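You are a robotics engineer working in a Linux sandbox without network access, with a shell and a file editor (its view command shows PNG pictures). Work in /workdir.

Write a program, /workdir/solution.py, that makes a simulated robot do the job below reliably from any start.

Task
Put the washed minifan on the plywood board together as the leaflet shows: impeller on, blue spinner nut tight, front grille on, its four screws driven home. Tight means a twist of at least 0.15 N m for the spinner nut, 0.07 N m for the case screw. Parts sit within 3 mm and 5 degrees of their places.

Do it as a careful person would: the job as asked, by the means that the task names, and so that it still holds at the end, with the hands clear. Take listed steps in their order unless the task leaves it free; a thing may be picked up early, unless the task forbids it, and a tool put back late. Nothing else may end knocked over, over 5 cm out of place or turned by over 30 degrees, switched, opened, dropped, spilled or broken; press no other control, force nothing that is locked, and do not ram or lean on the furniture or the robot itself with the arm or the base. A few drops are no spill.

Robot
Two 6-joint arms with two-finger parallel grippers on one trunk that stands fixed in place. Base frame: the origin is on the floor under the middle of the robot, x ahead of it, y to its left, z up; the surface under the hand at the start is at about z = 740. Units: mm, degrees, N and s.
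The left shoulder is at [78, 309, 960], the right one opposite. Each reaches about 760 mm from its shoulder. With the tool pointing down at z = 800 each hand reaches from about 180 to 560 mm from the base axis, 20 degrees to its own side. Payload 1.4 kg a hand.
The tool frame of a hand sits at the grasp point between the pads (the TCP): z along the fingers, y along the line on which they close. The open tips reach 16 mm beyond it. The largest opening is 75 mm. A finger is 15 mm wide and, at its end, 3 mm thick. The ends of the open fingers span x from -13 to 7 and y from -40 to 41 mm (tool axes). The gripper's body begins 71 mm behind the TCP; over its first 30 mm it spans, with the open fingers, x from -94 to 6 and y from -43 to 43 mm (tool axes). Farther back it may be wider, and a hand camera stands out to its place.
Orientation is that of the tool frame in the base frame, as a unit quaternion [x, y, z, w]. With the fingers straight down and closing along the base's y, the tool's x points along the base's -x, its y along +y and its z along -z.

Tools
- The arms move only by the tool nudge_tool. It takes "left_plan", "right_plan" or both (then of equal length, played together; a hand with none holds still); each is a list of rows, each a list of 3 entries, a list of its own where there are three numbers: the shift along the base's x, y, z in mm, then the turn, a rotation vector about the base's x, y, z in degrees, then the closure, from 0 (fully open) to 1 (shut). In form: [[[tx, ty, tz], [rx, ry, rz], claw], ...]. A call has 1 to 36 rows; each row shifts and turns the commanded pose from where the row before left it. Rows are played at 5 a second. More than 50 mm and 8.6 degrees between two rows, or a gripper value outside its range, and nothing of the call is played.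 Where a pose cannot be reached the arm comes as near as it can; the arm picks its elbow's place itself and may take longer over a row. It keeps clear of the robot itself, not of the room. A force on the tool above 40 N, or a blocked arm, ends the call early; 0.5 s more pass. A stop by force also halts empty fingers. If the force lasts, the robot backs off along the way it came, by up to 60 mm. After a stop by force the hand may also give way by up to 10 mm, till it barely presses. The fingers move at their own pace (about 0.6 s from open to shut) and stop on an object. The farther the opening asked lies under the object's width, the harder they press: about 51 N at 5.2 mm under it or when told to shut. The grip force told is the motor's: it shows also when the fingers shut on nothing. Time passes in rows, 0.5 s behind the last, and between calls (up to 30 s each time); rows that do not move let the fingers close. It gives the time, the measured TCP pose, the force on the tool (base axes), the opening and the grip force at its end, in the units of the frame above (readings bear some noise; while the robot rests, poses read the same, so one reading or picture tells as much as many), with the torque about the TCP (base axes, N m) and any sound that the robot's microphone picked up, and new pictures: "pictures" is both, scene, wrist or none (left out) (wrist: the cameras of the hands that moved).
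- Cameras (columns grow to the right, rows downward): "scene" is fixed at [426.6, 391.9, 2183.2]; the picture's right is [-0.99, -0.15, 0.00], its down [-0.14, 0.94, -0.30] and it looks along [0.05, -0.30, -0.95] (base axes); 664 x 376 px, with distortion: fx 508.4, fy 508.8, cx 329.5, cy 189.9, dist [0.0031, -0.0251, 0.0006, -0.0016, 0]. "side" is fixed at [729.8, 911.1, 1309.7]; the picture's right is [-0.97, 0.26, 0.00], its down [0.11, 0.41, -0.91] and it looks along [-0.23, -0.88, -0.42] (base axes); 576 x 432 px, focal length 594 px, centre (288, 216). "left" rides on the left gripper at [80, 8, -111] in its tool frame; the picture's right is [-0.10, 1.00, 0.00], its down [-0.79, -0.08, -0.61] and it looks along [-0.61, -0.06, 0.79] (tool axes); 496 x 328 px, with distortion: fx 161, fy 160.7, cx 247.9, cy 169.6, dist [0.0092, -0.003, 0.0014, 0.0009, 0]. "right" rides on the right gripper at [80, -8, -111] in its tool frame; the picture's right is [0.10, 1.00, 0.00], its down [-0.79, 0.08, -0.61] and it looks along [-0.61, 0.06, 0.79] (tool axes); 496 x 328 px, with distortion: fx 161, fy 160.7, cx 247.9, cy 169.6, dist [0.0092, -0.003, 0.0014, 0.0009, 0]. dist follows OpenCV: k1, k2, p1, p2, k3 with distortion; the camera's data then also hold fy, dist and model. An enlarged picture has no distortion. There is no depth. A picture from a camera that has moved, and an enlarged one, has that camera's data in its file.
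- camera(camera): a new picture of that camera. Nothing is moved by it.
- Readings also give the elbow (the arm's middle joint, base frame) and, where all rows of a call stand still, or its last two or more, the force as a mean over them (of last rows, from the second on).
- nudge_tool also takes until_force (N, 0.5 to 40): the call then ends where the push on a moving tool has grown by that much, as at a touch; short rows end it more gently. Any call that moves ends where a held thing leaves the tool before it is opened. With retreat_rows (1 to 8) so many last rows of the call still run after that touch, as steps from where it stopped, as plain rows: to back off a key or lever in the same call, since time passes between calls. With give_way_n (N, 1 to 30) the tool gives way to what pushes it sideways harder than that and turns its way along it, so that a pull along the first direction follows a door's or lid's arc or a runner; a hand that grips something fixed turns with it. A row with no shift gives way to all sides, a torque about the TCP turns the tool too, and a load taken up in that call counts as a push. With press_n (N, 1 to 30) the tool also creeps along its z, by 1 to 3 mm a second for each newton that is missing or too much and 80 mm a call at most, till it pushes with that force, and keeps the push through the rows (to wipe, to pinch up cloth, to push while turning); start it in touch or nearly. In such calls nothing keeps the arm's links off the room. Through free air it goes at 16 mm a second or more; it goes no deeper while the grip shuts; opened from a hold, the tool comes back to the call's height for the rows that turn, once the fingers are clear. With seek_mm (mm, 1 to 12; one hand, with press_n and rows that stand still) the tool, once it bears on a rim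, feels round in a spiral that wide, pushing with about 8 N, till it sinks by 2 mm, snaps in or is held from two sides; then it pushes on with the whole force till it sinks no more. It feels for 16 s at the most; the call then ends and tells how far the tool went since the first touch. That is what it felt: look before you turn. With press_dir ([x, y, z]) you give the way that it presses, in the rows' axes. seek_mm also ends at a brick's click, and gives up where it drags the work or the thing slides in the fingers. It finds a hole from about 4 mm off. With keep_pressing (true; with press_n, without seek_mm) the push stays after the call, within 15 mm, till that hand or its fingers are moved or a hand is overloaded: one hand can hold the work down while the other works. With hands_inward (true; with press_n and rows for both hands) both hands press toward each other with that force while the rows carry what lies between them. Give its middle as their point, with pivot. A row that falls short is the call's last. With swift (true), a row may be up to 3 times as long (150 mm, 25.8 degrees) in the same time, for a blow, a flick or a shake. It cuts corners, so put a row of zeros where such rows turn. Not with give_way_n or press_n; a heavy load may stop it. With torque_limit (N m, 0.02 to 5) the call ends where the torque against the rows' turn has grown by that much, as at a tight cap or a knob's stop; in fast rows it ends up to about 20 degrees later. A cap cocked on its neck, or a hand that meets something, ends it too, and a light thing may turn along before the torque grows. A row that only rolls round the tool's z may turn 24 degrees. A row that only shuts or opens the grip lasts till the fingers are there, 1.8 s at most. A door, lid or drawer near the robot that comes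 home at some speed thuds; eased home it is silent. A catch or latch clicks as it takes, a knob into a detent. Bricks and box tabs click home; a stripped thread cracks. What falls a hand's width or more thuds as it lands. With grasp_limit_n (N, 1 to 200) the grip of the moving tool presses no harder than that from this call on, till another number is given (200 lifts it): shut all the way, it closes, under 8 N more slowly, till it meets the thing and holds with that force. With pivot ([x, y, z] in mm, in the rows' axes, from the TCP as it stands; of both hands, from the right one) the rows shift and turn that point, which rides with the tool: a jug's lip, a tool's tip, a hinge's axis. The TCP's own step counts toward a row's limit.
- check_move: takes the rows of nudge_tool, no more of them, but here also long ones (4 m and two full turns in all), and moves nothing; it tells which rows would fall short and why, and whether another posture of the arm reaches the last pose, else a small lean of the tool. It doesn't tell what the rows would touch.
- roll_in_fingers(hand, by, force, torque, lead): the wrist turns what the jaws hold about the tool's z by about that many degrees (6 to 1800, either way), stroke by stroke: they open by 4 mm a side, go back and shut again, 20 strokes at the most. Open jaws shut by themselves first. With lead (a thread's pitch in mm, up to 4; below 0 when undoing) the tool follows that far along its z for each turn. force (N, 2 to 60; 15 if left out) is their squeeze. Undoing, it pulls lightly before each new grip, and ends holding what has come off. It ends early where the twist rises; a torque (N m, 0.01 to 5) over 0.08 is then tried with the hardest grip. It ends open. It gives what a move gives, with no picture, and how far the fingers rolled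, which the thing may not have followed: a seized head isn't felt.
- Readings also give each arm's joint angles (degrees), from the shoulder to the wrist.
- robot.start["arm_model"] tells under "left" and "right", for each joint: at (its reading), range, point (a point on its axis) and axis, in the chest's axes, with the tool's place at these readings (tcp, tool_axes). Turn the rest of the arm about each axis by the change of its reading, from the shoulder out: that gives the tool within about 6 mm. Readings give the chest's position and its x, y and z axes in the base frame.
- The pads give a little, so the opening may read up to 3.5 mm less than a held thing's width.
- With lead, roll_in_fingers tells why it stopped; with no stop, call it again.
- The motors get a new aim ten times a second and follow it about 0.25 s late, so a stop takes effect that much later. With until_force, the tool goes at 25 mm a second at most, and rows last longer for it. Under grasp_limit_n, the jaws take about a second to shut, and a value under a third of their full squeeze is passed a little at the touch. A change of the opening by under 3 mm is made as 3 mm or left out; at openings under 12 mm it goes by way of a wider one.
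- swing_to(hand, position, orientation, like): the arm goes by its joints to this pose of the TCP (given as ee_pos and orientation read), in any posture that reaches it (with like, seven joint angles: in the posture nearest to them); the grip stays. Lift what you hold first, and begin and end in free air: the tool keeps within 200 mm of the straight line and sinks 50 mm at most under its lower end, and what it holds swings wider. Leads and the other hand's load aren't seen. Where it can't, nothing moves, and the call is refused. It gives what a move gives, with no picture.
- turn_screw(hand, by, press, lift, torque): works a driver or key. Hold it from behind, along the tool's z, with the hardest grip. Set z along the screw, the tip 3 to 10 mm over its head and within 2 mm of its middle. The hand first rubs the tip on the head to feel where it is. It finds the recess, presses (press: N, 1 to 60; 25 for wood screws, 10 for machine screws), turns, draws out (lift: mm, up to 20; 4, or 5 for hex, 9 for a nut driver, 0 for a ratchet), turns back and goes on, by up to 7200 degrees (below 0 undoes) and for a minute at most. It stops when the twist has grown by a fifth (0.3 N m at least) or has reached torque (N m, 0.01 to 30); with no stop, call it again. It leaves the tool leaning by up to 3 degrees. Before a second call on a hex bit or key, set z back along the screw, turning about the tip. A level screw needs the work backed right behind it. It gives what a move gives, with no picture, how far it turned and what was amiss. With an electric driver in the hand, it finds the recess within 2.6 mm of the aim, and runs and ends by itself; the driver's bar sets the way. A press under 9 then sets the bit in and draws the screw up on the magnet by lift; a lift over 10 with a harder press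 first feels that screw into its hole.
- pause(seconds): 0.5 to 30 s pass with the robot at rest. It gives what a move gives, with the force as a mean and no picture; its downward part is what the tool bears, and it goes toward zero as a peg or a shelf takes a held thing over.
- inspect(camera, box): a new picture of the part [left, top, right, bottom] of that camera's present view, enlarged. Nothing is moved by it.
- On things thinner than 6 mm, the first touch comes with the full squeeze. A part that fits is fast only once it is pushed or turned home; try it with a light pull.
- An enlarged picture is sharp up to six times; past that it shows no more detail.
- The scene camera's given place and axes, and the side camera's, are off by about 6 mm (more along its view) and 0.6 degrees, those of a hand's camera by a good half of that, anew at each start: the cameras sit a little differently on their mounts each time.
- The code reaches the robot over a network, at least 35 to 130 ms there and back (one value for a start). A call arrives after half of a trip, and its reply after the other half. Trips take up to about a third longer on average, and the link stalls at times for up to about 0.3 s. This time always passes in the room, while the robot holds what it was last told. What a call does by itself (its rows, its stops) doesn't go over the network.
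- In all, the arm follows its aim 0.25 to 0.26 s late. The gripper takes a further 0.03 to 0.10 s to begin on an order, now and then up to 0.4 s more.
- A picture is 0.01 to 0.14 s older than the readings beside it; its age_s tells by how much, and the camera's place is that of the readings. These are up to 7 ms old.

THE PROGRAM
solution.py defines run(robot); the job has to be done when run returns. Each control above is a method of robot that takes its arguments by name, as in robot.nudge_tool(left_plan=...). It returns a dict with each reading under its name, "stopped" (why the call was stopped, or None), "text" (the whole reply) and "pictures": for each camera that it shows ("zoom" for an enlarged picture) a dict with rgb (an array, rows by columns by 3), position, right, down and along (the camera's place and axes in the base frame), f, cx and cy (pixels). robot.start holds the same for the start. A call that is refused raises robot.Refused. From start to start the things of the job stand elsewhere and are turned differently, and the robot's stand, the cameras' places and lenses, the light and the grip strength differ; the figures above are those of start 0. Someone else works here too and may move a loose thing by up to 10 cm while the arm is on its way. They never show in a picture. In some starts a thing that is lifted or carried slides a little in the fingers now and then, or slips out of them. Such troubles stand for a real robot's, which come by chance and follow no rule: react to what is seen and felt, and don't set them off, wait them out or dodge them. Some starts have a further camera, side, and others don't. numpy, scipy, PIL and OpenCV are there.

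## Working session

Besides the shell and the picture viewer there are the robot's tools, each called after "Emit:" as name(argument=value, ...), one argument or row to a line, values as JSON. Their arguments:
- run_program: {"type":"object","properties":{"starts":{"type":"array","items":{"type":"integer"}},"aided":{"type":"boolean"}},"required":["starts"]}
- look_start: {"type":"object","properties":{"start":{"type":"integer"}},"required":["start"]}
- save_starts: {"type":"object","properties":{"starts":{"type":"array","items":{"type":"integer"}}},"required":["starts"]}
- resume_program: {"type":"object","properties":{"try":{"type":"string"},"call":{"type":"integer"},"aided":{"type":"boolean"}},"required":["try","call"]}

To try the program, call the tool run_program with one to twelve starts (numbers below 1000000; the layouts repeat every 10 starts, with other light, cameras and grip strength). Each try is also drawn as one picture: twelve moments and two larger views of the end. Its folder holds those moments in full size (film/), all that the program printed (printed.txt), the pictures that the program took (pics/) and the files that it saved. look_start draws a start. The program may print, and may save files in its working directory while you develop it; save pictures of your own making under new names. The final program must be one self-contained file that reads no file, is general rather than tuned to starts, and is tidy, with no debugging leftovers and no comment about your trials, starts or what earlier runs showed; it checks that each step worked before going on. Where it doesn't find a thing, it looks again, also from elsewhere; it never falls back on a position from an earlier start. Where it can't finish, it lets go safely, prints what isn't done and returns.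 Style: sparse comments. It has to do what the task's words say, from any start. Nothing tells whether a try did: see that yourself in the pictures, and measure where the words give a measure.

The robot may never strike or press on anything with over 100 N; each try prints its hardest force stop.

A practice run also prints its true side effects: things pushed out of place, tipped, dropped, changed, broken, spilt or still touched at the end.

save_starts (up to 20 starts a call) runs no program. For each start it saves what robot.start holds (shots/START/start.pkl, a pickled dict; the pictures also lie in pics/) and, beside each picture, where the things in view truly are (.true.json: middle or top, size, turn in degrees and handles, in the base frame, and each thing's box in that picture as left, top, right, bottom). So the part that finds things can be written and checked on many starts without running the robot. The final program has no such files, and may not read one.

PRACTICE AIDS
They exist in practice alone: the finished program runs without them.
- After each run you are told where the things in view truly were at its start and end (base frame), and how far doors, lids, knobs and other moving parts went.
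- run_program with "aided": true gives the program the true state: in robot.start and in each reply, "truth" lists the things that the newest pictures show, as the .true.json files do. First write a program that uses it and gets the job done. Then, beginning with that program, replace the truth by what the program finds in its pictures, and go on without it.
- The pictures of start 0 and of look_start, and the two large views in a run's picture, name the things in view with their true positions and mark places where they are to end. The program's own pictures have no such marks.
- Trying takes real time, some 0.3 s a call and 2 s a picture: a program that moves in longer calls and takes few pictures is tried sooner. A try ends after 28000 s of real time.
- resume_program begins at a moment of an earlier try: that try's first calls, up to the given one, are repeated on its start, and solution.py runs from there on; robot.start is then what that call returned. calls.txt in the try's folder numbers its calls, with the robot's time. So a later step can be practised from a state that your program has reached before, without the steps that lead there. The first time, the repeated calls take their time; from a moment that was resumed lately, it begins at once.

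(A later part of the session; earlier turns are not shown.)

```bash
cd /workdir && cat src/e_board.py src/f_loose.py
```

```text
# ---------------------------------------------------------------- the board

DRIVER_LEAN, DRIVER_REACH, DRIVER_SWING = 70, 157.0, 50
PEG = HOLDERS[0]


def look_from(hand, point, *view, gap=None):
    view = hand.viewpoint(point, *view)
    if view is not None:
        hand.travel(view, gap=gap)
    return view is not None


def sight(hand, model=cage, tries=6, radius=140):
    """Looks at the fan on the board from where the hand is. Returns its pose as seen, or None."""
    fit = Fit(hand.shot(at(hand.board, -25 * Z), radius), model, hand.board, hand.doubt_of(hand.board), tries)
    if fit.score < 0.6:
        return None
    hand.learn(fit.pose, fit.information)
    return fit.pose


def inspect_fan(hand, model=cage, views=((270, 0, 0),)):
    """Sights the fan from the given distances, leans and sides, and from others where that fails."""
    wanted, seen = len(views), None
    for view in (*views, (270, 30, 25), (270, 30, -25), (300, 10, 0)):
        found = sight(hand, model, 24, 160) if look_from(hand, hand.board[:3, 3], *view) else None
        seen, wanted = (seen, wanted) if found is None else (found, wanted - 1)
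        if not wanted:
            break
    if seen is None:
        raise Failed("the fan is not to be seen")
    return seen


def search_cage(hand, shot):
    level = shift(z=hand.board[2, 3])
    middle = level @ pose(hand.base * (X + Y) + 550 * unit(hand.pose[:3, 2] * (X + Y)))
    ground, best = Ground(shot, middle, -30, 450, 450), None
    for point, share in ground.peaks(ground.yellow(), 90, 4):
        for yaw in (0, 30, 60) if share > 0.2 and (best is None or best.score < 0.72) else ():
            hand.expect_board(middle @ pose(point * (X + Y), rot(Z * yaw)), 25, 10)
            fit = Fit(shot, cage, hand.board, hand.doubt_of(hand.board), 15)
            if fit.count > 150 and (best is None or fit.score > best.score):
                best = fit
    return best if best and best.score > 0.6 else None


def find_board(hand):
    """Finds the cage, and by the grille beside it which way the board lies."""
    ahead = hand.toward((600, 0, 0))
    for aside, out in ((0, 430), (30, 400), (-30, 400), (0, 300), (60, 350)):
        yaw = ahead + aside
        place = (hand.base + out * rot(Z * yaw)[:, 0]) * (X + Y) + (hand.board[2, 3] + 230) * Z
        hand.travel(pose(place, leaning(yaw, 35)), 200, gap=OPEN)
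        shot = hand.shot()
        fit = search_cage(hand, shot)
        if fit is None:
            continue
        ground = Ground(shot, fit.pose, -70, 360, 360)
        ways = [a for a in (0, 90, 180, 270) if abs(wrap(heading(fit.pose[:3, 1]) + a)) < 85]
        shares = [ground.yellow()[np.linalg.norm((ground.points - rot(Z * a) @ (-255 * X))[..., :2], axis=2) < 90].mean()
                  for a in ways]
        if max(shares) > 0.25:
            seen = fit.pose @ spin(ways[np.argmax(shares)])
            hand.expect_board(pose(seen[:3, 3] * (X + Y) + hand.board[2, 3] * Z, rot(Z * heading(seen[:3, 0]))), 60, 10)
            hand.learn(seen, np.linalg.inv(spread(3, 1)))
            return
    raise Failed("the board with the cage was not found")


def calibrate(hand):
    for point in ((40, -130, -87), (200, -20, -87), (-150, -100, -87)):
        place = at(hand.board, point)
        R = leaning(hand.toward(place), 15)
        hand.travel(hand.raised(pose(place - R @ (hand.mount[:3, 3] + 400 * rot(-Y * 32)[:, 2]), R), 120), gap=OPEN)
        if hand.find_camera():
            return inspect_fan(hand, views=((270, 30, -30), (270, 30, 30), (380, 45, 0)))
    raise Failed(f"the {hand.side} camera does not show the fingers clearly")


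def gripping(point, yaw, lean):
    """The pose with the fingers' lowest corners level with the point and their pads over it."""
    R = leaning(yaw, lean)
    return pose(point - min(6 - lean / 8, 4) * rot(Z * yaw)[:, 0] - R @ FINGER_CORNER, R)


def driving_pose(hand, head, swing):
    return pose(head + DRIVER_REACH * Z, leaning(hand.toward(head) + swing, DRIVER_LEAN))


def drawn(way):
    """How the board moves, in its own axes, when its peg is drawn this way."""
    turn = np.degrees(np.cross(PEG, way)[2] / (235 ** 2 + PEG[:2] @ PEG[:2]))
    return pose(PEG + way) @ spin(turn) @ pose(-PEG)


def working_way(left, right):
    """The least slide of the board that brings the screws into the right arm's reach and the fan into the left's."""
    def room(way):
        heads = at(right.board @ drawn(way), HOLES + 30 * Z)
        poses = [driving_pose(right, head, swing) for head in heads for swing in (-DRIVER_SWING, DRIVER_SWING)]
        poses += [gripping(head + 30 * Z, right.toward(head), 42) for head in heads]
        knobs = at(left.board @ drawn(way), [[-250, 0, -20], [0, 0, 60]])
        return min(*map(right.room, poses), *(left.room(pose(p, leaning(left.toward(p), 42))) for p in knobs))

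    ways = sorted((np.array([x, -y, 0.0]) for x in range(0, 181, 10) for y in range(0, 101, 10)), key=norm)
    return next((way for way in ways if room(way) > 3), None)


def grip_peg(hand, run):
    """Takes the board by one of its pegs, so that the arm can draw it along the run."""
    middle = at(hand.board, HOLDERS.mean(0))
    find = lambda: Fit(hand.shot(middle, 70), holders, hand.board, hand.doubt_of(hand.board), 12)
    for aside in (0, 30, -30, 0):
        fit = find() if look_from(hand, middle, 230, 10, aside, gap=38) else None
        if fit is None or fit.score < 0.6:
            continue
        start = at(fit.pose, PEG - 12 * Z)
        grips = (gripping(start, hand.toward(start + run / 2), lean) for lean in (15, 0, 25, 35, 45, -15))
        grip = next((T for T in grips if hand.can(shift(z=40) @ T, T, pose(run + 15 * unit(run)) @ T, pose(run + 50 * Z) @ T)), None)
        if grip is None:
            break
        hand.travel(shift(z=40) @ grip, 0)
        fit = find()
        grip = pose((fit.score > 0.5) * (at(fit.pose, PEG - 12 * Z) - start)) @ grip
        hand.move(shift(z=30) @ grip, grip, pace=(8, 4), rest=1)
        hand.settle(grip, within=1.5)
        hand.move(gap=0, rest=1, grasp_limit_n=200)
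        if 13 < hand.gap < 21:
            return
        hand.move(gap=38, rest=1)
    raise Failed("the board could not be taken by its peg")


def slide_board(hand, way):
    """Draws the board this way, in its own axes. Returns how it has moved."""
    run = hand.board[:3, :3] @ way * (X + Y)
    grip_peg(hand, run)
    before = hand.pose
    if not hand.move(pose(run) @ before, pace=(6, 3), rest=1):
        hand.move(pose(2 * (before[:3, 3] + run) - hand.pose[:3, 3], before[:3, :3]), pace=(4, 3), rest=1)
    hand.relax()
    moved = (hand.pose[:3, 3] - before[:3, 3]) @ hand.board[:3, :3] * (X + Y)
    hand.move(gap=38, rest=1)
    hand.move(shift(z=50) @ hand.pose, pace=(12, 4))
    return drawn(moved)


# ---------------------------------------------------------------- loose things

class Part:
    """A loose thing: its outline, the ball round it, its grip, its outermost points and how it lies on the board."""

    def __init__(self, name, model, middle, radius, grip, width, hull, patch=None, side=1, turns=(0,), rest=np.eye(4)):
        self.name, self.model, self.middle, self.radius, self.hull = name, model, middle * Z, radius, np.array(hull)
        self.grip, self.width, self.opening = grip * Z, width, min(width + min(24, 1.5 * width), OPEN)
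        self.patch, self.side, self.turns, self.rest = patch, side, turns, rest


def circle(radius):
    return [radius * rot(Z * a)[:, 0] for a in range(0, 360, 30)]


IMPELLER = Part("impeller", impeller, 22, 35, 18, 32, circle(70), (Ground.white, 8500, 10))
NUT = Part("spinner nut", nut, 10, 25, 6.5, 27.5, [0 * Z], (Ground.blue, 800, 2), -1)
GRILLE = Part("grille", grille, 15, 140, 21, 42, circle(130), (Ground.yellow, 36000, 14), -1, (0, 30, 60), shift(z=4.7))
DRIVER = Part("screwdriver", screwdriver, 102, 120, DRIVER_REACH, 34, [0 * Z, 100 * Z, 205 * Z], (Ground.black, 2100, 4), 1,
              (0, 180), pose((-157, 0, 7), rot(Y * 87.5)))
STANDING_SCREW = Part("screw", screw_in_holder, -14, 18, -7, 9, [-SCREW * Z])
HELD_SCREW = Part("screw", screw, -9, 12, -7, 9, [-SCREW * Z])


def look(hand, part, guess, doubt, tries=3):
    """The part's pose as the hand sees it near the guess, or None."""
    radius = part.radius + 2.5 * np.sqrt(doubt[0, 0])
    fit = Fit(hand.shot(at(guess, part.middle), radius), part.model, guess, doubt, tries)
    return fit.pose if fit.score > 0.55 and fit.count > 30 else None


def search(hand, part):
    """Looks over the board for the part, then at it from close by."""
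    mask, area, bridge = part.patch
    doubt = carried(spread(12, 12, 3, 0.6, 0.6, 10 if len(part.turns) > 1 else 0.1), part.rest)
    for x, y in ((200, -20), (100, -130), (280, 60), (0, 100), (-150, -100), (-250, 60)):
        if not look_from(hand, at(hand.board, (part.side * x, y, -RIM_HEIGHT)), 380, 5, gap=OPEN):
            continue
        ground = Ground(hand.shot(), hand.board, at(part.rest, part.middle)[2] - RIM_HEIGHT, 450, 280)
        ground.seen &= np.linalg.norm(ground.points[..., :2], axis=2) > 125
        for point, way in list(ground.blobs(mask(ground), area, bridge))[:3]:
            if not look_from(hand, at(hand.board, point), 170 + part.radius, 5):
                continue
            shot = hand.shot(at(hand.board, point), 1.2 * part.radius + 30)
            guesses = [hand.board @ shift(*point[:2], -RIM_HEIGHT) @ spin(way + a) @ part.rest for a in part.turns]
            fit = max((Fit(shot, part.model, guess, doubt, 6) for guess in guesses), key=lambda fit: fit.score)
            if fit.score > 0.55 and fit.count > 40:
                return fit.pose
    raise Failed(f"the {part.name} was not found")


def least_lean(hand, points, swings=(0,)):
    """The most upright lean at which the hand reaches all the points, also when swung round them."""
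    reaches = lambda lean: all(hand.room(gripping(p, hand.toward(p) + a, lean)) > 4 for p in points for a in swings)
    return next((lean for lean in range(10, 48, 2) if reaches(lean)), 48)


def comes_down(hand, grip):
    return hand.clear(grip) and hand.can(shift(z=35) @ grip, grip)


def upright_grip(hand, part, seen, place, swings=(0,)):
    """A way to take the standing part, as a function of its pose, with which it can be stood at the place."""
    point = at(seen, part.grip)
    lean = max(least_lean(hand, [point + 35 * Z]), least_lean(hand, [place + part.grip + z * Z for z in (0, 45)], swings))
    for aside in sorted(range(-90, 91, 15), key=abs):
        yaw = hand.toward(point) + aside
        if comes_down(hand, gripping(point, yaw, lean)):
            return lambda T: gripping(at(T, part.grip), yaw, lean)
    return None


def holds(hand, part):
    return abs(hand.gap + 1.5 - part.width) < 3.5


def take(hand, part, seen, grip, force=35):
    """Takes the part up from about where it was seen. Returns its pose in the hand, or None."""
    hand.travel(shift(z=35) @ grip(seen), gap=part.opening)
    seen = look(hand, part, seen, carried(spread(5, 5, 2.5, 0.5, 0.5, 1), part.rest))
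    if seen is None:
        return None
    hand.move(shift(z=20) @ grip(seen), grip(seen), pace=(7, 4), rest=1)
    for _ in range(2):
        hand.settle(grip(seen), within=0.8)
        before, closer = grip(seen), look(hand, part, seen, carried(spread(1.5, 0.4), part.rest))
        seen = seen if closer is None else closer
        if norm(offset(before, grip(seen))[:3]) < 1.5:
            break
    held = inv(hand.pose) @ seen
    held[1, 3] -= at(held, part.grip)[1]
    hand.move(gap=0, rest=1, grasp_limit_n=force)
    if holds(hand, part) and not hand.move(shift(z=25) @ hand.pose, pace=(5, 4)) and holds(hand, part):
        return held
    hand.move(gap=part.opening, rest=1)
    return None


def pick(hand, part, place, swings=(0,)):
    for _ in range(4):
        seen = search(hand, part)
        grip = upright_grip(hand, part, seen, place, swings)
        if grip is None:
            raise Failed(f"the {part.name} lies out of reach")
        held = take(hand, part, seen, grip)
        if held is not None:
            return held
    raise Failed(f"the {part.name} could not be picked up")


class Load:
    """A part in a hand, to be brought upright over a spot of the fan. Heights are those of its origin over the rim."""

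    def __init__(self, hand, part, held, spot=0 * Z):
        self.hand, self.part, self.held, self.spot, self.frame = hand, part, held, spot, hand.board
        self.yaw, hand.load = hand.toward(at(hand.board, spot)), at(held, part.hull)

    def goal(self, z, swing=0, aside=0 * Z):
        T = self.frame @ pose(self.spot + aside + z * Z)
        now = heading(np.cross((T @ inv(self.held))[:3, 1], Z))
        turn = self.yaw + swing - now
        return T @ spin(turn - wrap(turn, 90) if self.part is GRILLE else turn) @ inv(self.held)

    def place(self):
        return at(inv(self.frame) @ self.hand.pose, self.held[:3, 3]) - self.spot

    def swing(self):
        return wrap(heading(np.cross(self.hand.pose[:3, 1], Z)) - self.yaw)

    def in_hand(self):
        """Looks how the part sits in the fingers. False if it is not there."""
        for doubt, tries in ((spread(1, 1.5), 3), (spread(5, 5), 18)) if holds(self.hand, self.part) else ():
            seen = look(self.hand, self.part, self.hand.pose @ self.held, carried(doubt, pose(-self.part.grip)), tries)
            if seen is not None:
                self.held = inv(self.hand.pose) @ seen
                return True
        return False

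    def set_on(self, model, hover, above, passed, swing=0):
        """Carries the part over the fan and lowers it till it has passed a height, anew where it catches."""
        hand, ahead = self.hand, rot(Z * (self.yaw + swing)) @ X @ self.frame[:3, :3]
        hand.travel(self.goal(hover, swing), -RIM_HEIGHT)
        for step in (0, 0, 1.5, -1.5):
            if not self.in_hand():
                return False
            seen = sight(hand, model)
            self.frame = hand.board if seen is None else seen
            hand.settle(self.goal(above, swing, step * ahead), self.held[:3, 3])
            hand.move(self.goal(passed - 4, swing, step * ahead), pace=(2, 2), rest=1)
            if self.place()[2] < passed:
                return holds(hand, self.part)
            hand.move(self.goal(hover, swing), pace=(5, 4))
        raise Failed(f"the {self.part.name} does not go into its place")

    def let_go(self, opening=None):
        self.hand.load = self.hand.load[:0]
        self.hand.relax()
        self.hand.move(gap=opening or self.part.opening, rest=1)
        self.hand.move(shift(z=15) @ self.hand.pose, shift(z=45) @ self.hand.pose, pace=(8, 4))
```

```bash
cd /workdir && cat src/g_fan.py src/h_screws.py src/i_drive.py
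```

```text
# ---------------------------------------------------------------- impeller, nut and grille

IMPELLER_SEAT, NUT_SEAT, NUT_TWIST = -41, -11, 0.3


def sits(hand, part, z, model=cage):
    """The offset of the part from its seat at this height, as a look from above shows it, or None."""
    seat = inspect_fan(hand, model, ((230, 15, 0),)) @ shift(z=z)
    seen = look(hand, part, seat, spread(1, 1, 4, 0.5, 0.5, 0.1), 6)
    return None if seen is None else offset(seat, seen)


def put_impeller(hand):
    for _ in range(4):
        load = Load(hand, IMPELLER, pick(hand, IMPELLER, at(hand.board, IMPELLER_SEAT * Z)))
        if load.set_on(cage, 25, 4, -6):
            hand.move(load.goal(IMPELLER_SEAT - 5), pace=(3, 2), rest=1)
        load.let_go()
        miss = sits(hand, IMPELLER, IMPELLER_SEAT)
        if miss is not None and norm(miss[:3]) < 3:
            return
    raise Failed("the impeller is not on its shaft")


def arc(step, start, end, pose_at):
    return [pose_at(a) for a in np.linspace(start, end, int(np.ceil(abs(end - start) / step)) + 1)[1:]]


def put_nut(hand):
    for _ in range(4):
        load = Load(hand, NUT, pick(hand, NUT, at(hand.board, NUT_SEAT * Z), (-45, 45)))
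        if load.set_on(cage, 12, 4, -3.5, 45):
            return run_nut_down(load)
        load.let_go()
    raise Failed("the spinner nut is not on the shaft")


def run_nut_down(load):
    hand, z = load.hand, load.place()[2] - 1.5
    for _ in range(45):
        turned = lambda a: load.goal(z, a)
        if hand.move(*arc(7.5, 45, -45, turned), torque_limit=0.15) or hand.twist > 0.15:
            start = load.swing()
            for swing in np.arange(start - 5, max(start - 50, -55), -5):
                hand.move(turned(swing), rest=2)
                if hand.twist > NUT_TWIST:
                    return load.let_go()
        z = max(z - 0.25, NUT_SEAT)
        hand.move(gap=38, rest=1)
        hand.move(*arc(15, load.swing(), 45, turned), pace=(50, 20), swift=True)
        hand.move(gap=0, rest=1)
    raise Failed("the spinner nut does not come tight")


def put_grille(hand):
    for _ in range(4):
        load = Load(hand, GRILLE, pick(hand, GRILLE, hand.board[:3, 3]))
        if load.set_on(cage, 30, 8, 2):
            return load.let_go()
        load.let_go()
    raise Failed("the grille is not on the cage")


# ---------------------------------------------------------------- the screws

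def put_screw(hand, full, hole):
    """Takes a screw from the farthest of the full holders that suits, and stands it in the hole."""
    distance = lambda k: norm(at(hand.board, HOLDERS[k]) - hand.base)
    for k in 2 * sorted(full, key=distance, reverse=True):
        seen = hand.board @ pose(HOLDERS[k] + STANDING * Z)
        grip = upright_grip(hand, STANDING_SCREW, seen, at(hand.board, hole + SCREW * Z))
        held = None if grip is None else take(hand, STANDING_SCREW, seen, grip)
        if held is not None:
            full.remove(k)
            load = Load(hand, HELD_SCREW, held, hole + SCREW * Z)
            placed = load.set_on(grille, 22, 11, 3)
            load.let_go(13.5)
            if placed:
                return
    raise Failed("a screw could not be put in")


def handle_grip(turn, lean):
    """A grip on the lying screwdriver, as a function of its pose. With turn 180 the tip is on the camera's side."""
    return lambda T: pose(at(T, DRIVER.grip) + 6 * Z, leaning(heading(-T[:3, 2]) + turn, lean))


DRIVING_GRIP = handle_grip(180, DRIVER_LEAN - 90)
CARRYING_GRIPS = [handle_grip(turn, lean) for lean in (0, 20, 35, -20) for turn in (0, 180)]


def free_places(hand, near):
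    """Poses in which the screwdriver lies free on the board and the driving grip reaches it, the least turned first."""
    places = [shift(x, y, -RIM_HEIGHT) @ spin(a) @ shift(x=55) @ DRIVER.rest
              for x in (230, 260, 290) for y in (0, 30, 60) for a in range(0, 360, 15)]
    for place in sorted(places, key=lambda T: between(T[:3, 2], near[:3, 2]) + 0.2 * norm(T[:2, 3] - near[:2, 3])):
        p = at(place, np.linspace(0, 205, 12)[:, None] * Z)[:, :2]
        free = (abs(p) < (355, 140)).all() and np.hypot(*p.T).min() > 145
        if free and np.linalg.norm(p[:, None] - HOLDERS[:, :2], axis=2).min() > 55:
            grip = DRIVING_GRIP(hand.board @ place)
            if min(hand.room(grip), hand.room(shift(z=35) @ grip)) > 14 and comes_down(hand, grip):
                yield place


def lay_driver(load, place):
    """Lays the screwdriver down at a pose on the board."""
    hand = load.hand
    goal = lambda z: hand.board @ shift(z=z) @ place @ inv(load.held)
    hand.travel(goal(25), -RIM_HEIGHT)
    if load.in_hand():
        hand.move(goal(-4), pace=(3, 2), rest=1)
    load.let_go()


def move_driver(hand, seen, places):
    """Moves the screwdriver to the first of the places to which a grip leads. Returns that place, or None."""
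    grips = [grip for grip in CARRYING_GRIPS if comes_down(hand, grip(seen))]
    for place in places:
        for grip in (grip for grip in grips if comes_down(hand, grip(hand.board @ place))):
            held = take(hand, DRIVER, seen, grip)
            if held is not None:
                lay_driver(Load(hand, DRIVER, held), place)
            return place
    raise Failed("the screwdriver lies out of reach")


def take_driver(hand):
    for _ in range(6):
        seen = search(hand, DRIVER)
        if hand.room(DRIVING_GRIP(seen)) < 5 or not comes_down(hand, DRIVING_GRIP(seen)):
            move_driver(hand, seen, free_places(hand, inv(hand.board) @ seen))
            continue
        held = take(hand, DRIVER, seen, DRIVING_GRIP, 200)
        if held is not None:
            return Load(hand, DRIVER, held)
    raise Failed("the screwdriver could not be picked up")


# ---------------------------------------------------------------- driving
# The wrist cannot stand over the long driver, so the hand holds it from the side and swings round the screw.

LOOSE, HOVER, PITCH, PUSH, SCREW_TWIST = 14.2, 4.5, 0.7, 10, 0.15
FRONT_VIEWS = (400, 30, 30), (400, 30, 22), (400, 30, 38), (400, 30, 12)
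SIDE_VIEWS = (420, 30, -40, 45), (440, 30, -30, 45), (420, 30, -50, 40)


def crossing(rays, points):
    across = [np.eye(3) - np.outer(ray, ray) for ray in rays]
    return np.linalg.solve(sum(across), sum(P @ p for P, p in zip(across, points)))


class Drive(Load):
    """The screwdriver at work on one screw, under the eye of the other hand. Heights are the tip's over the head."""

    def __init__(self, hand, held, hole, eye):
        super().__init__(hand, DRIVER, held, hole + LOOSE * Z)
        self.eye, self.hole, self.drift = eye, hole, np.zeros(3)

    def tip(self):
        return inv(self.frame) @ self.hand.pose @ self.held

    def sight_tip(self):
        """From where the eye is: its ray, the screw's head and the driver's pose, in the board's frame."""
        shot = self.eye.shot(at(self.seen, self.hole + 60 * Z), 60)
        doubt = carried(spread(4, 4, 3, 2, 2, 0.1), shift(z=-DRIVER_REACH))
        tip = Fit(shot, driver_tip, self.seen @ self.tip(), doubt, 18)
        shot.hide(at(tip.pose, [p + z * Z for p in circle(3.5) for z in (2, 40)]))
        top = Fit(shot, head_on_ear, self.seen @ pose(self.spot), spread(1.5, 1.5, 2, 0.5, 0.5, 0.1), 6)
        if min(top.score, tip.score) < 0.5:
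            return None
        top, tip, camera = (inv(self.seen) @ T for T in (top.pose, tip.pose, shot.camera))
        return unit(tip[:3, 3] - camera[:3, 3]), top[:3, 3], tip

    def sight_from(self, views):
        for view in views:
            if look_from(self.eye, at(self.eye.board, self.hole + 40 * Z), *view):
                seen = sight(self.eye, grille)
                self.seen = self.eye.board if seen is None else seen
                found = self.sight_tip()
                if found:
                    return found
        raise Failed("the screwdriver's tip is not to be seen")

    def regrip(self, way, tilt=np.eye(3)):
        """Takes it that the tip lies this way from the head, and that the driver is tilted so much further."""
        self.held = inv(self.hand.pose) @ self.frame @ pose(self.spot + way, tilt @ self.tip()[:3, :3])

    def aim(self):
        """Measures from two sides how the driver stands over the screw. Returns where the head is."""
        rays, tops, tips = zip(self.sight_from(FRONT_VIEWS), self.sight_from(SIDE_VIEWS))
        axis = unit(np.cross(*(np.cross(ray, T[:3, 2]) for ray, T in zip(rays, tips))))
        self.regrip(crossing(rays, [T[:3, 3] - top for T, top in zip(tips, tops)]),
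                    rot(np.degrees(np.cross(self.tip()[:3, 2], axis * np.sign(axis[2])))))
        return crossing(rays, tops) - self.hole

    def hover(self):
        """Brings the tip over the recess: the arm tells its height, and one picture the rest."""
        for _ in range(5):
            ray, top, tip = self.sight_tip() or self.sight_from(SIDE_VIEWS)
            surprise = tip[:3, 3] - top - self.place()
            self.regrip(self.place() + 0.7 * (surprise - ray * surprise[2] / ray[2]))
            self.hand.catch_up(0.6)
            log('   HOVER', self.place(), 'surprise', surprise - ray * surprise[2] / ray[2])
            if norm(self.place()[:2]) < 1.1:
                return
            self.hand.move(*(self.goal(HOVER + z, 45) for z in (5, 5, 2, 0.5, 0)))

    def pressed(self, T, share=1.0):
        return self.hand.pushing(T, self.held[:3, 3], -share * PUSH * Z)

    def land(self):
        """Sets the tip into the recess and presses on it. Returns how high it then stands."""
        self.hover()
        self.hand.move(self.goal(2, 45), self.goal(0, 45), *(self.pressed(self.goal(-3 * k, 45), k) for k in (0.1, 0.4, 1)))
        return self.place()[2]

    def turn(self, end, **how):
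        start, place = self.swing(), self.place()
        turned = lambda a: rot(Z * (a - start)) @ place + self.drift * (start - a) / 90
        stopped = self.hand.move(*arc(7.6, start, end, lambda a: self.pressed(self.goal(0, a, turned(a)))), pace=(30, 8.5), **how)
        if start - self.swing() > 20 and not stopped:
            self.drift += np.clip(self.place() - turned(self.swing()), -2, 2) * 0.7
        log('   turn %.1f' % self.swing(), self.place(), 'drift', self.drift, 'M', self.hand.moment, 'Fz', self.hand.force[2], stopped)
        return stopped

    def lift(self):
        swing, place = self.swing(), self.place()
        self.hand.move(self.pressed(self.goal(0, swing, place), 0.4), self.goal(2, swing, place), self.goal(9, swing, place),
                       *arc(19, swing - 1, 45, lambda a: self.goal(12, a)), *(self.goal(HOVER + z, 45) for z in (5, 2, 0.5, 0)),
                       pace=(50, 20), swift=True)
```

```bash
cd /workdir && for f in dev/hooks.py dev/prep.py dev/e19.py dev/e24.py dev/mk.sh dev/rs.sh dev/lg.py dev/pv.py dev/crop.py dev/t37.py dev/vz.py; do echo "#### $f"; cat $f; done; ls runs; ls shots | head -30; ls runs/025_start1 | head -30
```

```text
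#### dev/hooks.py


# ======== development only
import pickle, time, sys
np.set_printoptions(precision=2, suppress=True, linewidth=190)
_log = None; _n = [0]; _t0 = time.time()
def log(*a):
    global _log
    _log = _log or open('log.txt', 'w')
    print(*a, file=_log, flush=True)
class Spy:
    def __init__(s, r): s.r = r; s.n = 0; s.last = r.start
    def __getattr__(s, k):
        f = getattr(s.r, k)
        if not callable(f) or k == 'Refused': return f
        def g(**kw):
            o = f(**kw); s.n += 1; s.last = o; return o
        return g
def truth(o):
    th = {}
    for t in o.get('truth', []): th.setdefault(t['name'], []).append(t)
    return th
_move = Hand.move
def _lmove(s, *a, **k):
    r = _move(s, *a, **k); o = s.reply; b = inv(s.board) @ s.pose
    log('#%d %s t%.1f %s at' % (s.robot.n, sys._getframe(1).f_code.co_name, o['time'], s.side[0]), b[:3, 3], 'err', s.reading[:3, 3] - s.aim[:3, 3], rotvec(s.reading @ inv(s.aim)),
        'F', s.force, 'M', o[s.side + '_moment'], 'gap', s.gap, o[s.side + '_grasp_force'], r or '', note(o))
    return r
Hand.move = _lmove
_fit = Fit.__init__
def _lfit(s, shot, model, guess, doubt, tries=4):
    t = time.time(); _fit(s, shot, model, guess, doubt, tries); _n[0] += 1
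    name = 'f%03d_%s' % (_n[0], model.__name__.strip('<>'))
    log('   ', name, 'score %.2f n %d' % (s.score, s.count), 'off', offset(guess, s.pose), '%.1fs' % (time.time() - t))
    pickle.dump(dict(rgb=cv2.imencode('.png', shot.rgb.astype(np.uint8))[1], free=cv2.imencode('.png', shot.free)[1], f=shot.f, centre=shot.centre, camera=shot.camera, guess=guess, doubt=doubt, tries=tries,
                     pose=s.pose, score=s.score, information=s.information, meta=getattr(shot, 'meta', None), model=model.__name__, pixel=Edges(shot, model, s.pose).pixel), open(name + '.pkl', 'wb'))
Fit.__init__ = _lfit
def keep(shot, name):
    pickle.dump(dict(rgb=cv2.imencode('.png', shot.rgb.astype(np.uint8))[1], free=cv2.imencode('.png', shot.free)[1], f=shot.f, centre=shot.centre, camera=shot.camera, meta=getattr(shot, 'meta', None)), open(name + '.pkl', 'wb'))
STIFF = []
_take = Hand.take
def _ltake(s, o):
    _take(s, o)
    if hasattr(s, 'aim'):
        T = s.reading; J = slopes(lambda x: np.r_[forward(s.base, s.joints + x)[:3, 3] / 1000 * 57.296, rotvec(forward(s.base, s.joints + x) @ inv(T))], 6)
        STIFF.append(np.r_[inverse(s.base, s.aim) - s.joints, -J.T @ np.r_[s.force, o[s.side + '_moment']], s.joints]); np.save('stiff.npy', STIFF)
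Hand.take = _ltake
def true_board(o):
    t = truth(o).get('fan board'); return t and (t[0]['centre'], t[0]['yaw'])
def note(o):
    return ' | '.join(l for l in o['text'].split('\n') if not l.startswith(('left_', 'right_', 'time:', 'chest', 'truth', 'left joints', 'right joints')) and l.strip())[:330]
import base64, zlib
def checkpoint(robot, name, hands, **more):
    st = {h.side: {k: v for k, v in h.__dict__.items() if k not in ('robot', 'reply', 'wide', 'claw_')} for h in hands}
    for h in hands: st[h.side]['wide'] = (h.wide.f, h.wide.centre, h.wide.free.shape)
    pickle.dump(dict(call=robot.n, hands=st, more=more), open('ck_%s.pkl' % name, 'wb')); log('CHECKPOINT', name, robot.n)
def restore(robot):
    d = pickle.loads(base64.b64decode(STATE)); hs = []; robot.n = d['call']
    for side in ('left', 'right'):
        h = Hand.__new__(Hand); h.__dict__.update(d['hands'][side]); h.robot = robot; f, c, sh = h.wide
        h.wide = Shot(dict(rgb=np.zeros(sh + (3,)), f=f, cx=c[0], cy=c[1]), np.eye(4)); h.reply = robot.start; hs.append(h)
    return hs[0], hs[1], d['more']
def tell(robot, *names):
    for t in robot.last.get('truth', []):
        if t['name'] in names: log('      TRUE', t['name'], t['centre'], t['yaw'], t['tilt'], t['foot_top_z'])
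def snap(hand, name, point, radius):
    s = hand.shot(point, radius); keep(s, name); return s
_shot = Hand.shot
def _lshot(s, *a, **k):
    r = _shot(s, *a, **k); o = s.robot.last; z = o['pictures']['zoom']
    r.meta = dict(side=s.side, base=s.base, joints=s.joints, bias=s.bias, mount=s.mount, board=s.board, gap=s.gap, aim=s.aim, q7=s.reply[s.side + '_joint angles'], nominal=Shot(z).camera, hand=s.pose)
    return r
Hand.shot = _lshot
#### dev/prep.py
def prepare(robot):
    R,L=Hand(robot,'right'),Hand(robot,'left')
    L.park(); find_board(R); calibrate(R); log('board',R.board[:3,3],heading(R.board[:3,0]),R.bias,true_board(robot.last))
    L.expect_board(R.board,25,4)
    way=working_way(L,R); log('way',way); home=R.board
    D=slide_board(R,way if way is not None else np.array([180,-100,0.]))
    R.expect_board(R.board@D,12,4); inspect_fan(R); L.expect_board(R.board,15,3); log('again',working_way(L,R),R.board[:3,3],heading(R.board[:3,0]),true_board(robot.last))
    R.park(); calibrate(L); log('board',L.board[:3,3],heading(L.board[:3,0]),L.bias); L.park()
    checkpoint(robot,'ready',(L,R),home=home)
    return L,R,home
#### dev/e19.py
def run(robot):
    robot=Spy(robot); L,R,home=prepare(robot)
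    put_impeller(R); tell(robot,'fan impeller'); R.park(); checkpoint(robot,'imp',(L,R),home=home)
    put_nut(L); log('nut sits',sits(L,NUT,NUT_SEAT)); tell(robot,'fan impeller','spinner nut'); checkpoint(robot,'nut',(L,R),home=home)
    put_grille(L); b=L.board; log('grille',offset(b,inspect_fan(L,grille))); tell(robot,'front grille','motor cage'); L.park(); checkpoint(robot,'grille',(L,R),home=home)
    h=R; inspect_fan(h,grille); full=[0,1,2,3]
    for hole in sorted(HOLES,key=lambda p:-norm(at(h.board,p)-h.base)):
        try: log('HOLE',hole); put_screw(h,full,hole); snap(h,'in_%d'%len(full),at(h.board,hole+12*Z),20); tell(robot,'case screw','front grille')
        except Failed as e: log('FAILED',e)
    checkpoint(robot,'screws',(L,R),home=home)
    load=take_driver(h); log('held',load.held[:3,3],load.held[:3,2]); load.in_hand(); tell(robot,'cross screwdriver')
    checkpoint(robot,'driver',(L,R),home=home,held=load.held)
#### dev/e24.py
def screw_truth(robot,p,cam=True):
    if cam: robot.camera(camera='left')
    th=truth(robot.last); ts=[t for t in th.get('case screw',[]) if norm((np.array(t['centre'])-p)[:2])<25]
    return [(t['centre'],t['yaw'],t['tilt']) for t in ts],[(t['centre'],t['tilt']) for t in th.get('cross screwdriver',[])]
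def work(robot,d,limit):
    h=d.hand; P=at(h.board,d.hole); n=0; snug=False
    for rnd in range(7):
        log('TOP',d.aim(),d.place(),screw_truth(robot,P,False)); level=None
        h.move(*(d.goal(HOVER+z,45) for z in (7,5,2,.5,0)))
        for stroke in range(7):
            _st=d.sight_tip
            def st():
                r=_st(); log('   truth',screw_truth(robot,P,False)); return r
            d.sight_tip=st; z=d.land(); del d.sight_tip
            log('STROKE',n,d.place(),'level',level,'M',h.moment,h.force[2])
            if level is not None and not -1.8<z-level<1.3: d.lift(); break
            level=z if level is None else (level+z)/2
            for end in () if snug else (-45,) if n else (15,-15,-45):
                if d.turn(end,torque_limit=.12) or h.twist>.11: snug=True; break
            if snug:
                top=0
                for a in np.arange(d.swing()-1,-50,-3):
                    d.turn(a,rest=2); top=max(top,h.twist)
                    if top>.1: log('     ',screw_truth(robot,P))
                    if h.twist>limit or top>.15 and h.twist<top-.12: d.lift(); log('DONE',d.aim(),screw_truth(robot,P,False)); return
                snug=top>.1
            n+=1; d.spot=d.spot-PITCH/4*Z; d.lift()
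            if n>30: return
def run(robot):
    robot=Spy(robot); L,R,more=restore(robot); h=R; held=more['held']
    for hole,limit in ((HOLES[2],.9),):
        d=Drive(R,held,hole,L)
        h.travel(d.goal(16,45),-RIM_HEIGHT); work(robot,d,limit); held=d.held
#### dev/mk.sh
#!/bin/bash
cd /workdir; cat src/*.py dev/hooks.py "$@" > solution.py; python3 -m py_compile solution.py
#### dev/rs.sh
#!/bin/bash
# rs.sh runs/NNN_startK/ck_x.pkl dev/eN.py
cd /workdir; (cat src/*.py dev/hooks.py; python3 -c "
import base64,pickle,sys
b=open('$1','rb').read(); print('STATE =',repr(base64.b64encode(b).decode())); print('call',pickle.loads(b)['call'],file=sys.stderr)"; cat $2) > solution.py; python3 -m py_compile solution.py
#### dev/lg.py
import sys,re
f=sys.argv[1]; f=f if f.endswith('.txt') else f'/workdir/runs/{f}/log.txt'
a=int(sys.argv[2]) if len(sys.argv)>2 else 0; b=int(sys.argv[3]) if len(sys.argv)>3 else 10**9
skip=sys.argv[4].split(',') if len(sys.argv)>4 else []
n=a if a==0 else -1
for l in open(f):
    m=re.match(r'#(\d+) (\S+)',l)
    if m: n=int(m[1])
    if a<=n<=b and not (m and (m[2] in skip or '#' in skip) and 'stopped' not in l and 'reach' not in l and 'sound' not in l):
        l=re.sub(r'\[ +','[',re.sub(r' +',' ',l.rstrip())); l=re.sub(r'(\d\.\d)\d+',r'\1',l) if m else l
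        print(l[:260])
#### dev/pv.py
exec(open('/workdir/dev/vz.py').read())
cols,s=int(sys.argv[1]),float(sys.argv[2]); mont([picture(f,s,dots=not os.environ.get('RAW')) for f in sys.argv[3:]],cols,'/workdir/v/a.png')
#### dev/crop.py
exec(open('/workdir/dev/vz.py').read())
# crop.py cols scale w h file:u:v ...
cols,s,w,h=int(sys.argv[1]),float(sys.argv[2]),int(sys.argv[3]),int(sys.argv[4]); out=[]
for a in sys.argv[5:]:
    f,*uv=a.split(':'); im=picture(f,s,dots=not os.environ.get('RAW')); u,v=[float(x)*s for x in uv] if uv else (im.shape[1]/2,im.shape[0]/2)
    im=cv2.getRectSubPix(im,(int(w*s),int(h*s)),(u,v)); cv2.putText(im,f.split('start')[-1][:-4],(4,14),0,.45,(255,255,0),1,cv2.LINE_AA); out.append(im)
mont(out,cols,'/workdir/v/a.png')
#### dev/t37.py
exec(open('/workdir/dev/vz.py').read())
def around(f,p,half,s,gamma=.6):
    shot,d=load(f); u,v=shot.pixel(at(d['pose'],p)); im=np.ascontiguousarray((255*(shot.rgb[...,::-1]/255)**gamma).astype(np.uint8))
    im=cv2.resize(cv2.getRectSubPix(im,(2*half,2*half),(float(u),float(v))),None,fx=s,fy=s,interpolation=cv2.INTER_CUBIC); cv2.putText(im,f.split('start')[-1][:-4],(4,14),0,.45,(255,255,0),1,cv2.LINE_AA); return im
if __name__=='__main__':
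    out=[around('runs/025_start1/'+n+'.pkl',(0,0,-3),50,3.6) for n in ('f048_screw_in_holder','f049_screw','f053_screw','f061_screw')]
    out+=[around('runs/025_start1/f%03d_screwdriver.pkl'%n,(0,0,6),30,6) for n in (63,65,66,70)]
    fs=sorted(glob.glob('runs/030_start1/f*_driver_tip.pkl'))
    out+=[around(fs[k],(0,0,0),30,6) for k in (0,1,8,9)]
    mont(out,4,'/workdir/v/a.png')
#### dev/vz.py
import sys,json,pickle,glob,os,time
sys.path.insert(0,'/workdir/dev')
from mont import mont
for f in sorted(glob.glob('/workdir/src/*.py')): exec(compile(open(f).read(),f,'exec'))
np.set_printoptions(precision=2,suppress=True,linewidth=170)
def overlay(shot,items,s=1.5,gamma=1):
    im=np.ascontiguousarray((255*(shot.rgb[...,::-1]/255)**gamma).astype(np.uint8)); im[shot.free==0]//=2
    im=cv2.resize(im,None,fx=s,fy=s,interpolation=cv2.INTER_CUBIC)
    for (model,T),col in zip(items,[(255,0,255),(255,255,0),(0,0,255)]):
        for u,v in (Edges(shot,model,T).pixel+.5)*s-.5: cv2.circle(im,(int(u*16),int(v*16)),14,col,-1,cv2.LINE_AA,4)
    return im
def marks(shot,model,T,s=3,gamma=1,crop=None,tone=None):
    im=np.ascontiguousarray((255*(shot.rgb[...,::-1]/255)**gamma).astype(np.uint8))
    if tone: im=cv2.cvtColor(cv2.normalize(shot.tone(tone),None,0,255,cv2.NORM_MINMAX).astype(np.uint8),cv2.COLOR_GRAY2BGR)
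    im[shot.free==0]//=2
    im=cv2.resize(im,None,fx=s,fy=s,interpolation=cv2.INTER_CUBIC); e=Edges(shot,model,T)
    if len(e.points)<1: return im
    a,f,g=e.nearest(shot,2)
    for (u,v),k,w in zip((e.pixel+.5)*s-.5,f,a): cv2.circle(im,(int(u*16),int(v*16)),20,(0,0,255) if not k else (0,200,0) if abs(w)<.8 else (255,0,255),-1,cv2.LINE_AA,4)
    if crop is not None:
        lo=np.maximum((e.pixel.min(0)-crop)*s,0).astype(int); hi=((e.pixel.max(0)+crop)*s).astype(int); im=im[lo[1]:hi[1],lo[0]:hi[0]]
    return np.ascontiguousarray(im)
def diagnose(items,model,reach=2.5):
    """items: (shot,T). per call site in the model: share found, median offset px and mm"""
    import inspect, collections
    acc=collections.defaultdict(list)
    for shot,T in items:
        o=Outline(at(inv(T),shot.camera[:3,3])); sites=[]; add=o.add
        def spy(*a,**k):
            f=sys._getframe(1)
            while 'b_vision' in f.f_code.co_filename: f=f.f_back
            sites.append((f.f_code.co_filename,f.f_lineno)); add(*a,**k)
        o.add=spy; model(o)
        for site,part in zip(sites,o.parts):
            if len(part[0])==0: continue
            e=Edges(shot,lambda q:q.parts.append(part),T)
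            if len(e.points)==0: continue
            a,f,g=e.nearest(shot,reach); d=shot.local(at(T,e.points))[:,2]/shot.f
            acc[site]+=list(zip(a,f,g,a*d))
    import linecache
    for site,v in sorted(acc.items()):
        v=np.array(v); k=v[:,1]>0
        if k.any(): print('%4d found %.2f px %5.2f mm %5.2f mad %.2f con %.2f |'%(len(v),k.mean(),np.median(v[k,0]),np.median(v[k,3]),np.median(abs(v[k,0]-np.median(v[k,0]))),np.median(v[k,2])),linecache.getline(*site).strip()[:80])
def load(f):
    d=pickle.load(open(f,'rb')); s=Shot(dict(rgb=cv2.imdecode(d['rgb'],1),f=d['f'],cx=d['centre'][0],cy=d['centre'][1]),d['camera']); s.free=cv2.imdecode(d['free'],0); return s,d
def picture(f,s=1,gamma=.8,dots=True):
    shot,d=load(f); im=np.ascontiguousarray((255*(shot.rgb[...,::-1]/255)**gamma).astype(np.uint8))
    im=cv2.resize(im,None,fx=s,fy=s,interpolation=cv2.INTER_CUBIC if s>=1 else cv2.INTER_AREA)
    if dots:
        for u,v in (d.get('pixel',np.zeros((0,2)))+.5)*s-.5: cv2.circle(im,(int(u*16),int(v*16)),12,(255,0,255),-1,cv2.LINE_AA,4)
    cv2.putText(im,f.split('start')[-1][:-4]+' %.2f'%d.get('score',0),(4,14),0,.45,(255,255,0),1,cv2.LINE_AA)
    return im
002_start4
002_start7
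003_start0
004_start0
005_start0
006_start2
007_start0
007_start13
007_start4
007_start7
008_start0
008_start13
008_start2
008_start3
008_start4
008_start7
009_start0
009_start2
009_start3
009_start4
010_start7
011_start13
011_start2
012_start2
013_start2
014_start0
014_start2
014_start4
014_start9
015_start2
015_start4
016_start2
016_start4
017_start0
017_start2
017_start3
017_start4
018_start2
019_start2
020_start0
020_start2
020_start3
020_start4
020_start7
020_start9
021_start2
022_start2
023_start2
024_start2
025_start0
025_start1
025_start2
025_start3
025_start4
025_start5
025_start6
025_start7
025_start8
025_start9
026_start1
027_start1
028_start1
029_start1
030_start1
031_start1
0
1
10
11
12
13
14
15
16
17
18
19
2
3
4
5
6
7
8
9
calls.txt
ck_driver.pkl
ck_grille.pkl
ck_imp.pkl
ck_nut.pkl
ck_ready.pkl
ck_screws.pkl
f001_cage.pkl
f002_cage.pkl
f003_cage.pkl
f004_cage.pkl
f005_cage.pkl
f006_cage.pkl
f007_open_fingers.pkl
f008_cage.pkl
f009_cage.pkl
f010_cage.pkl
f011_holders.pkl
f012_holders.pkl
f013_cage.pkl
f014_open_fingers.pkl
f015_cage.pkl
f016_cage.pkl
f017_cage.pkl
f018_impeller.pkl
f019_impeller.pkl
f020_impeller.pkl
f021_impeller.pkl
f022_cage.pkl
f023_cage.pkl
```

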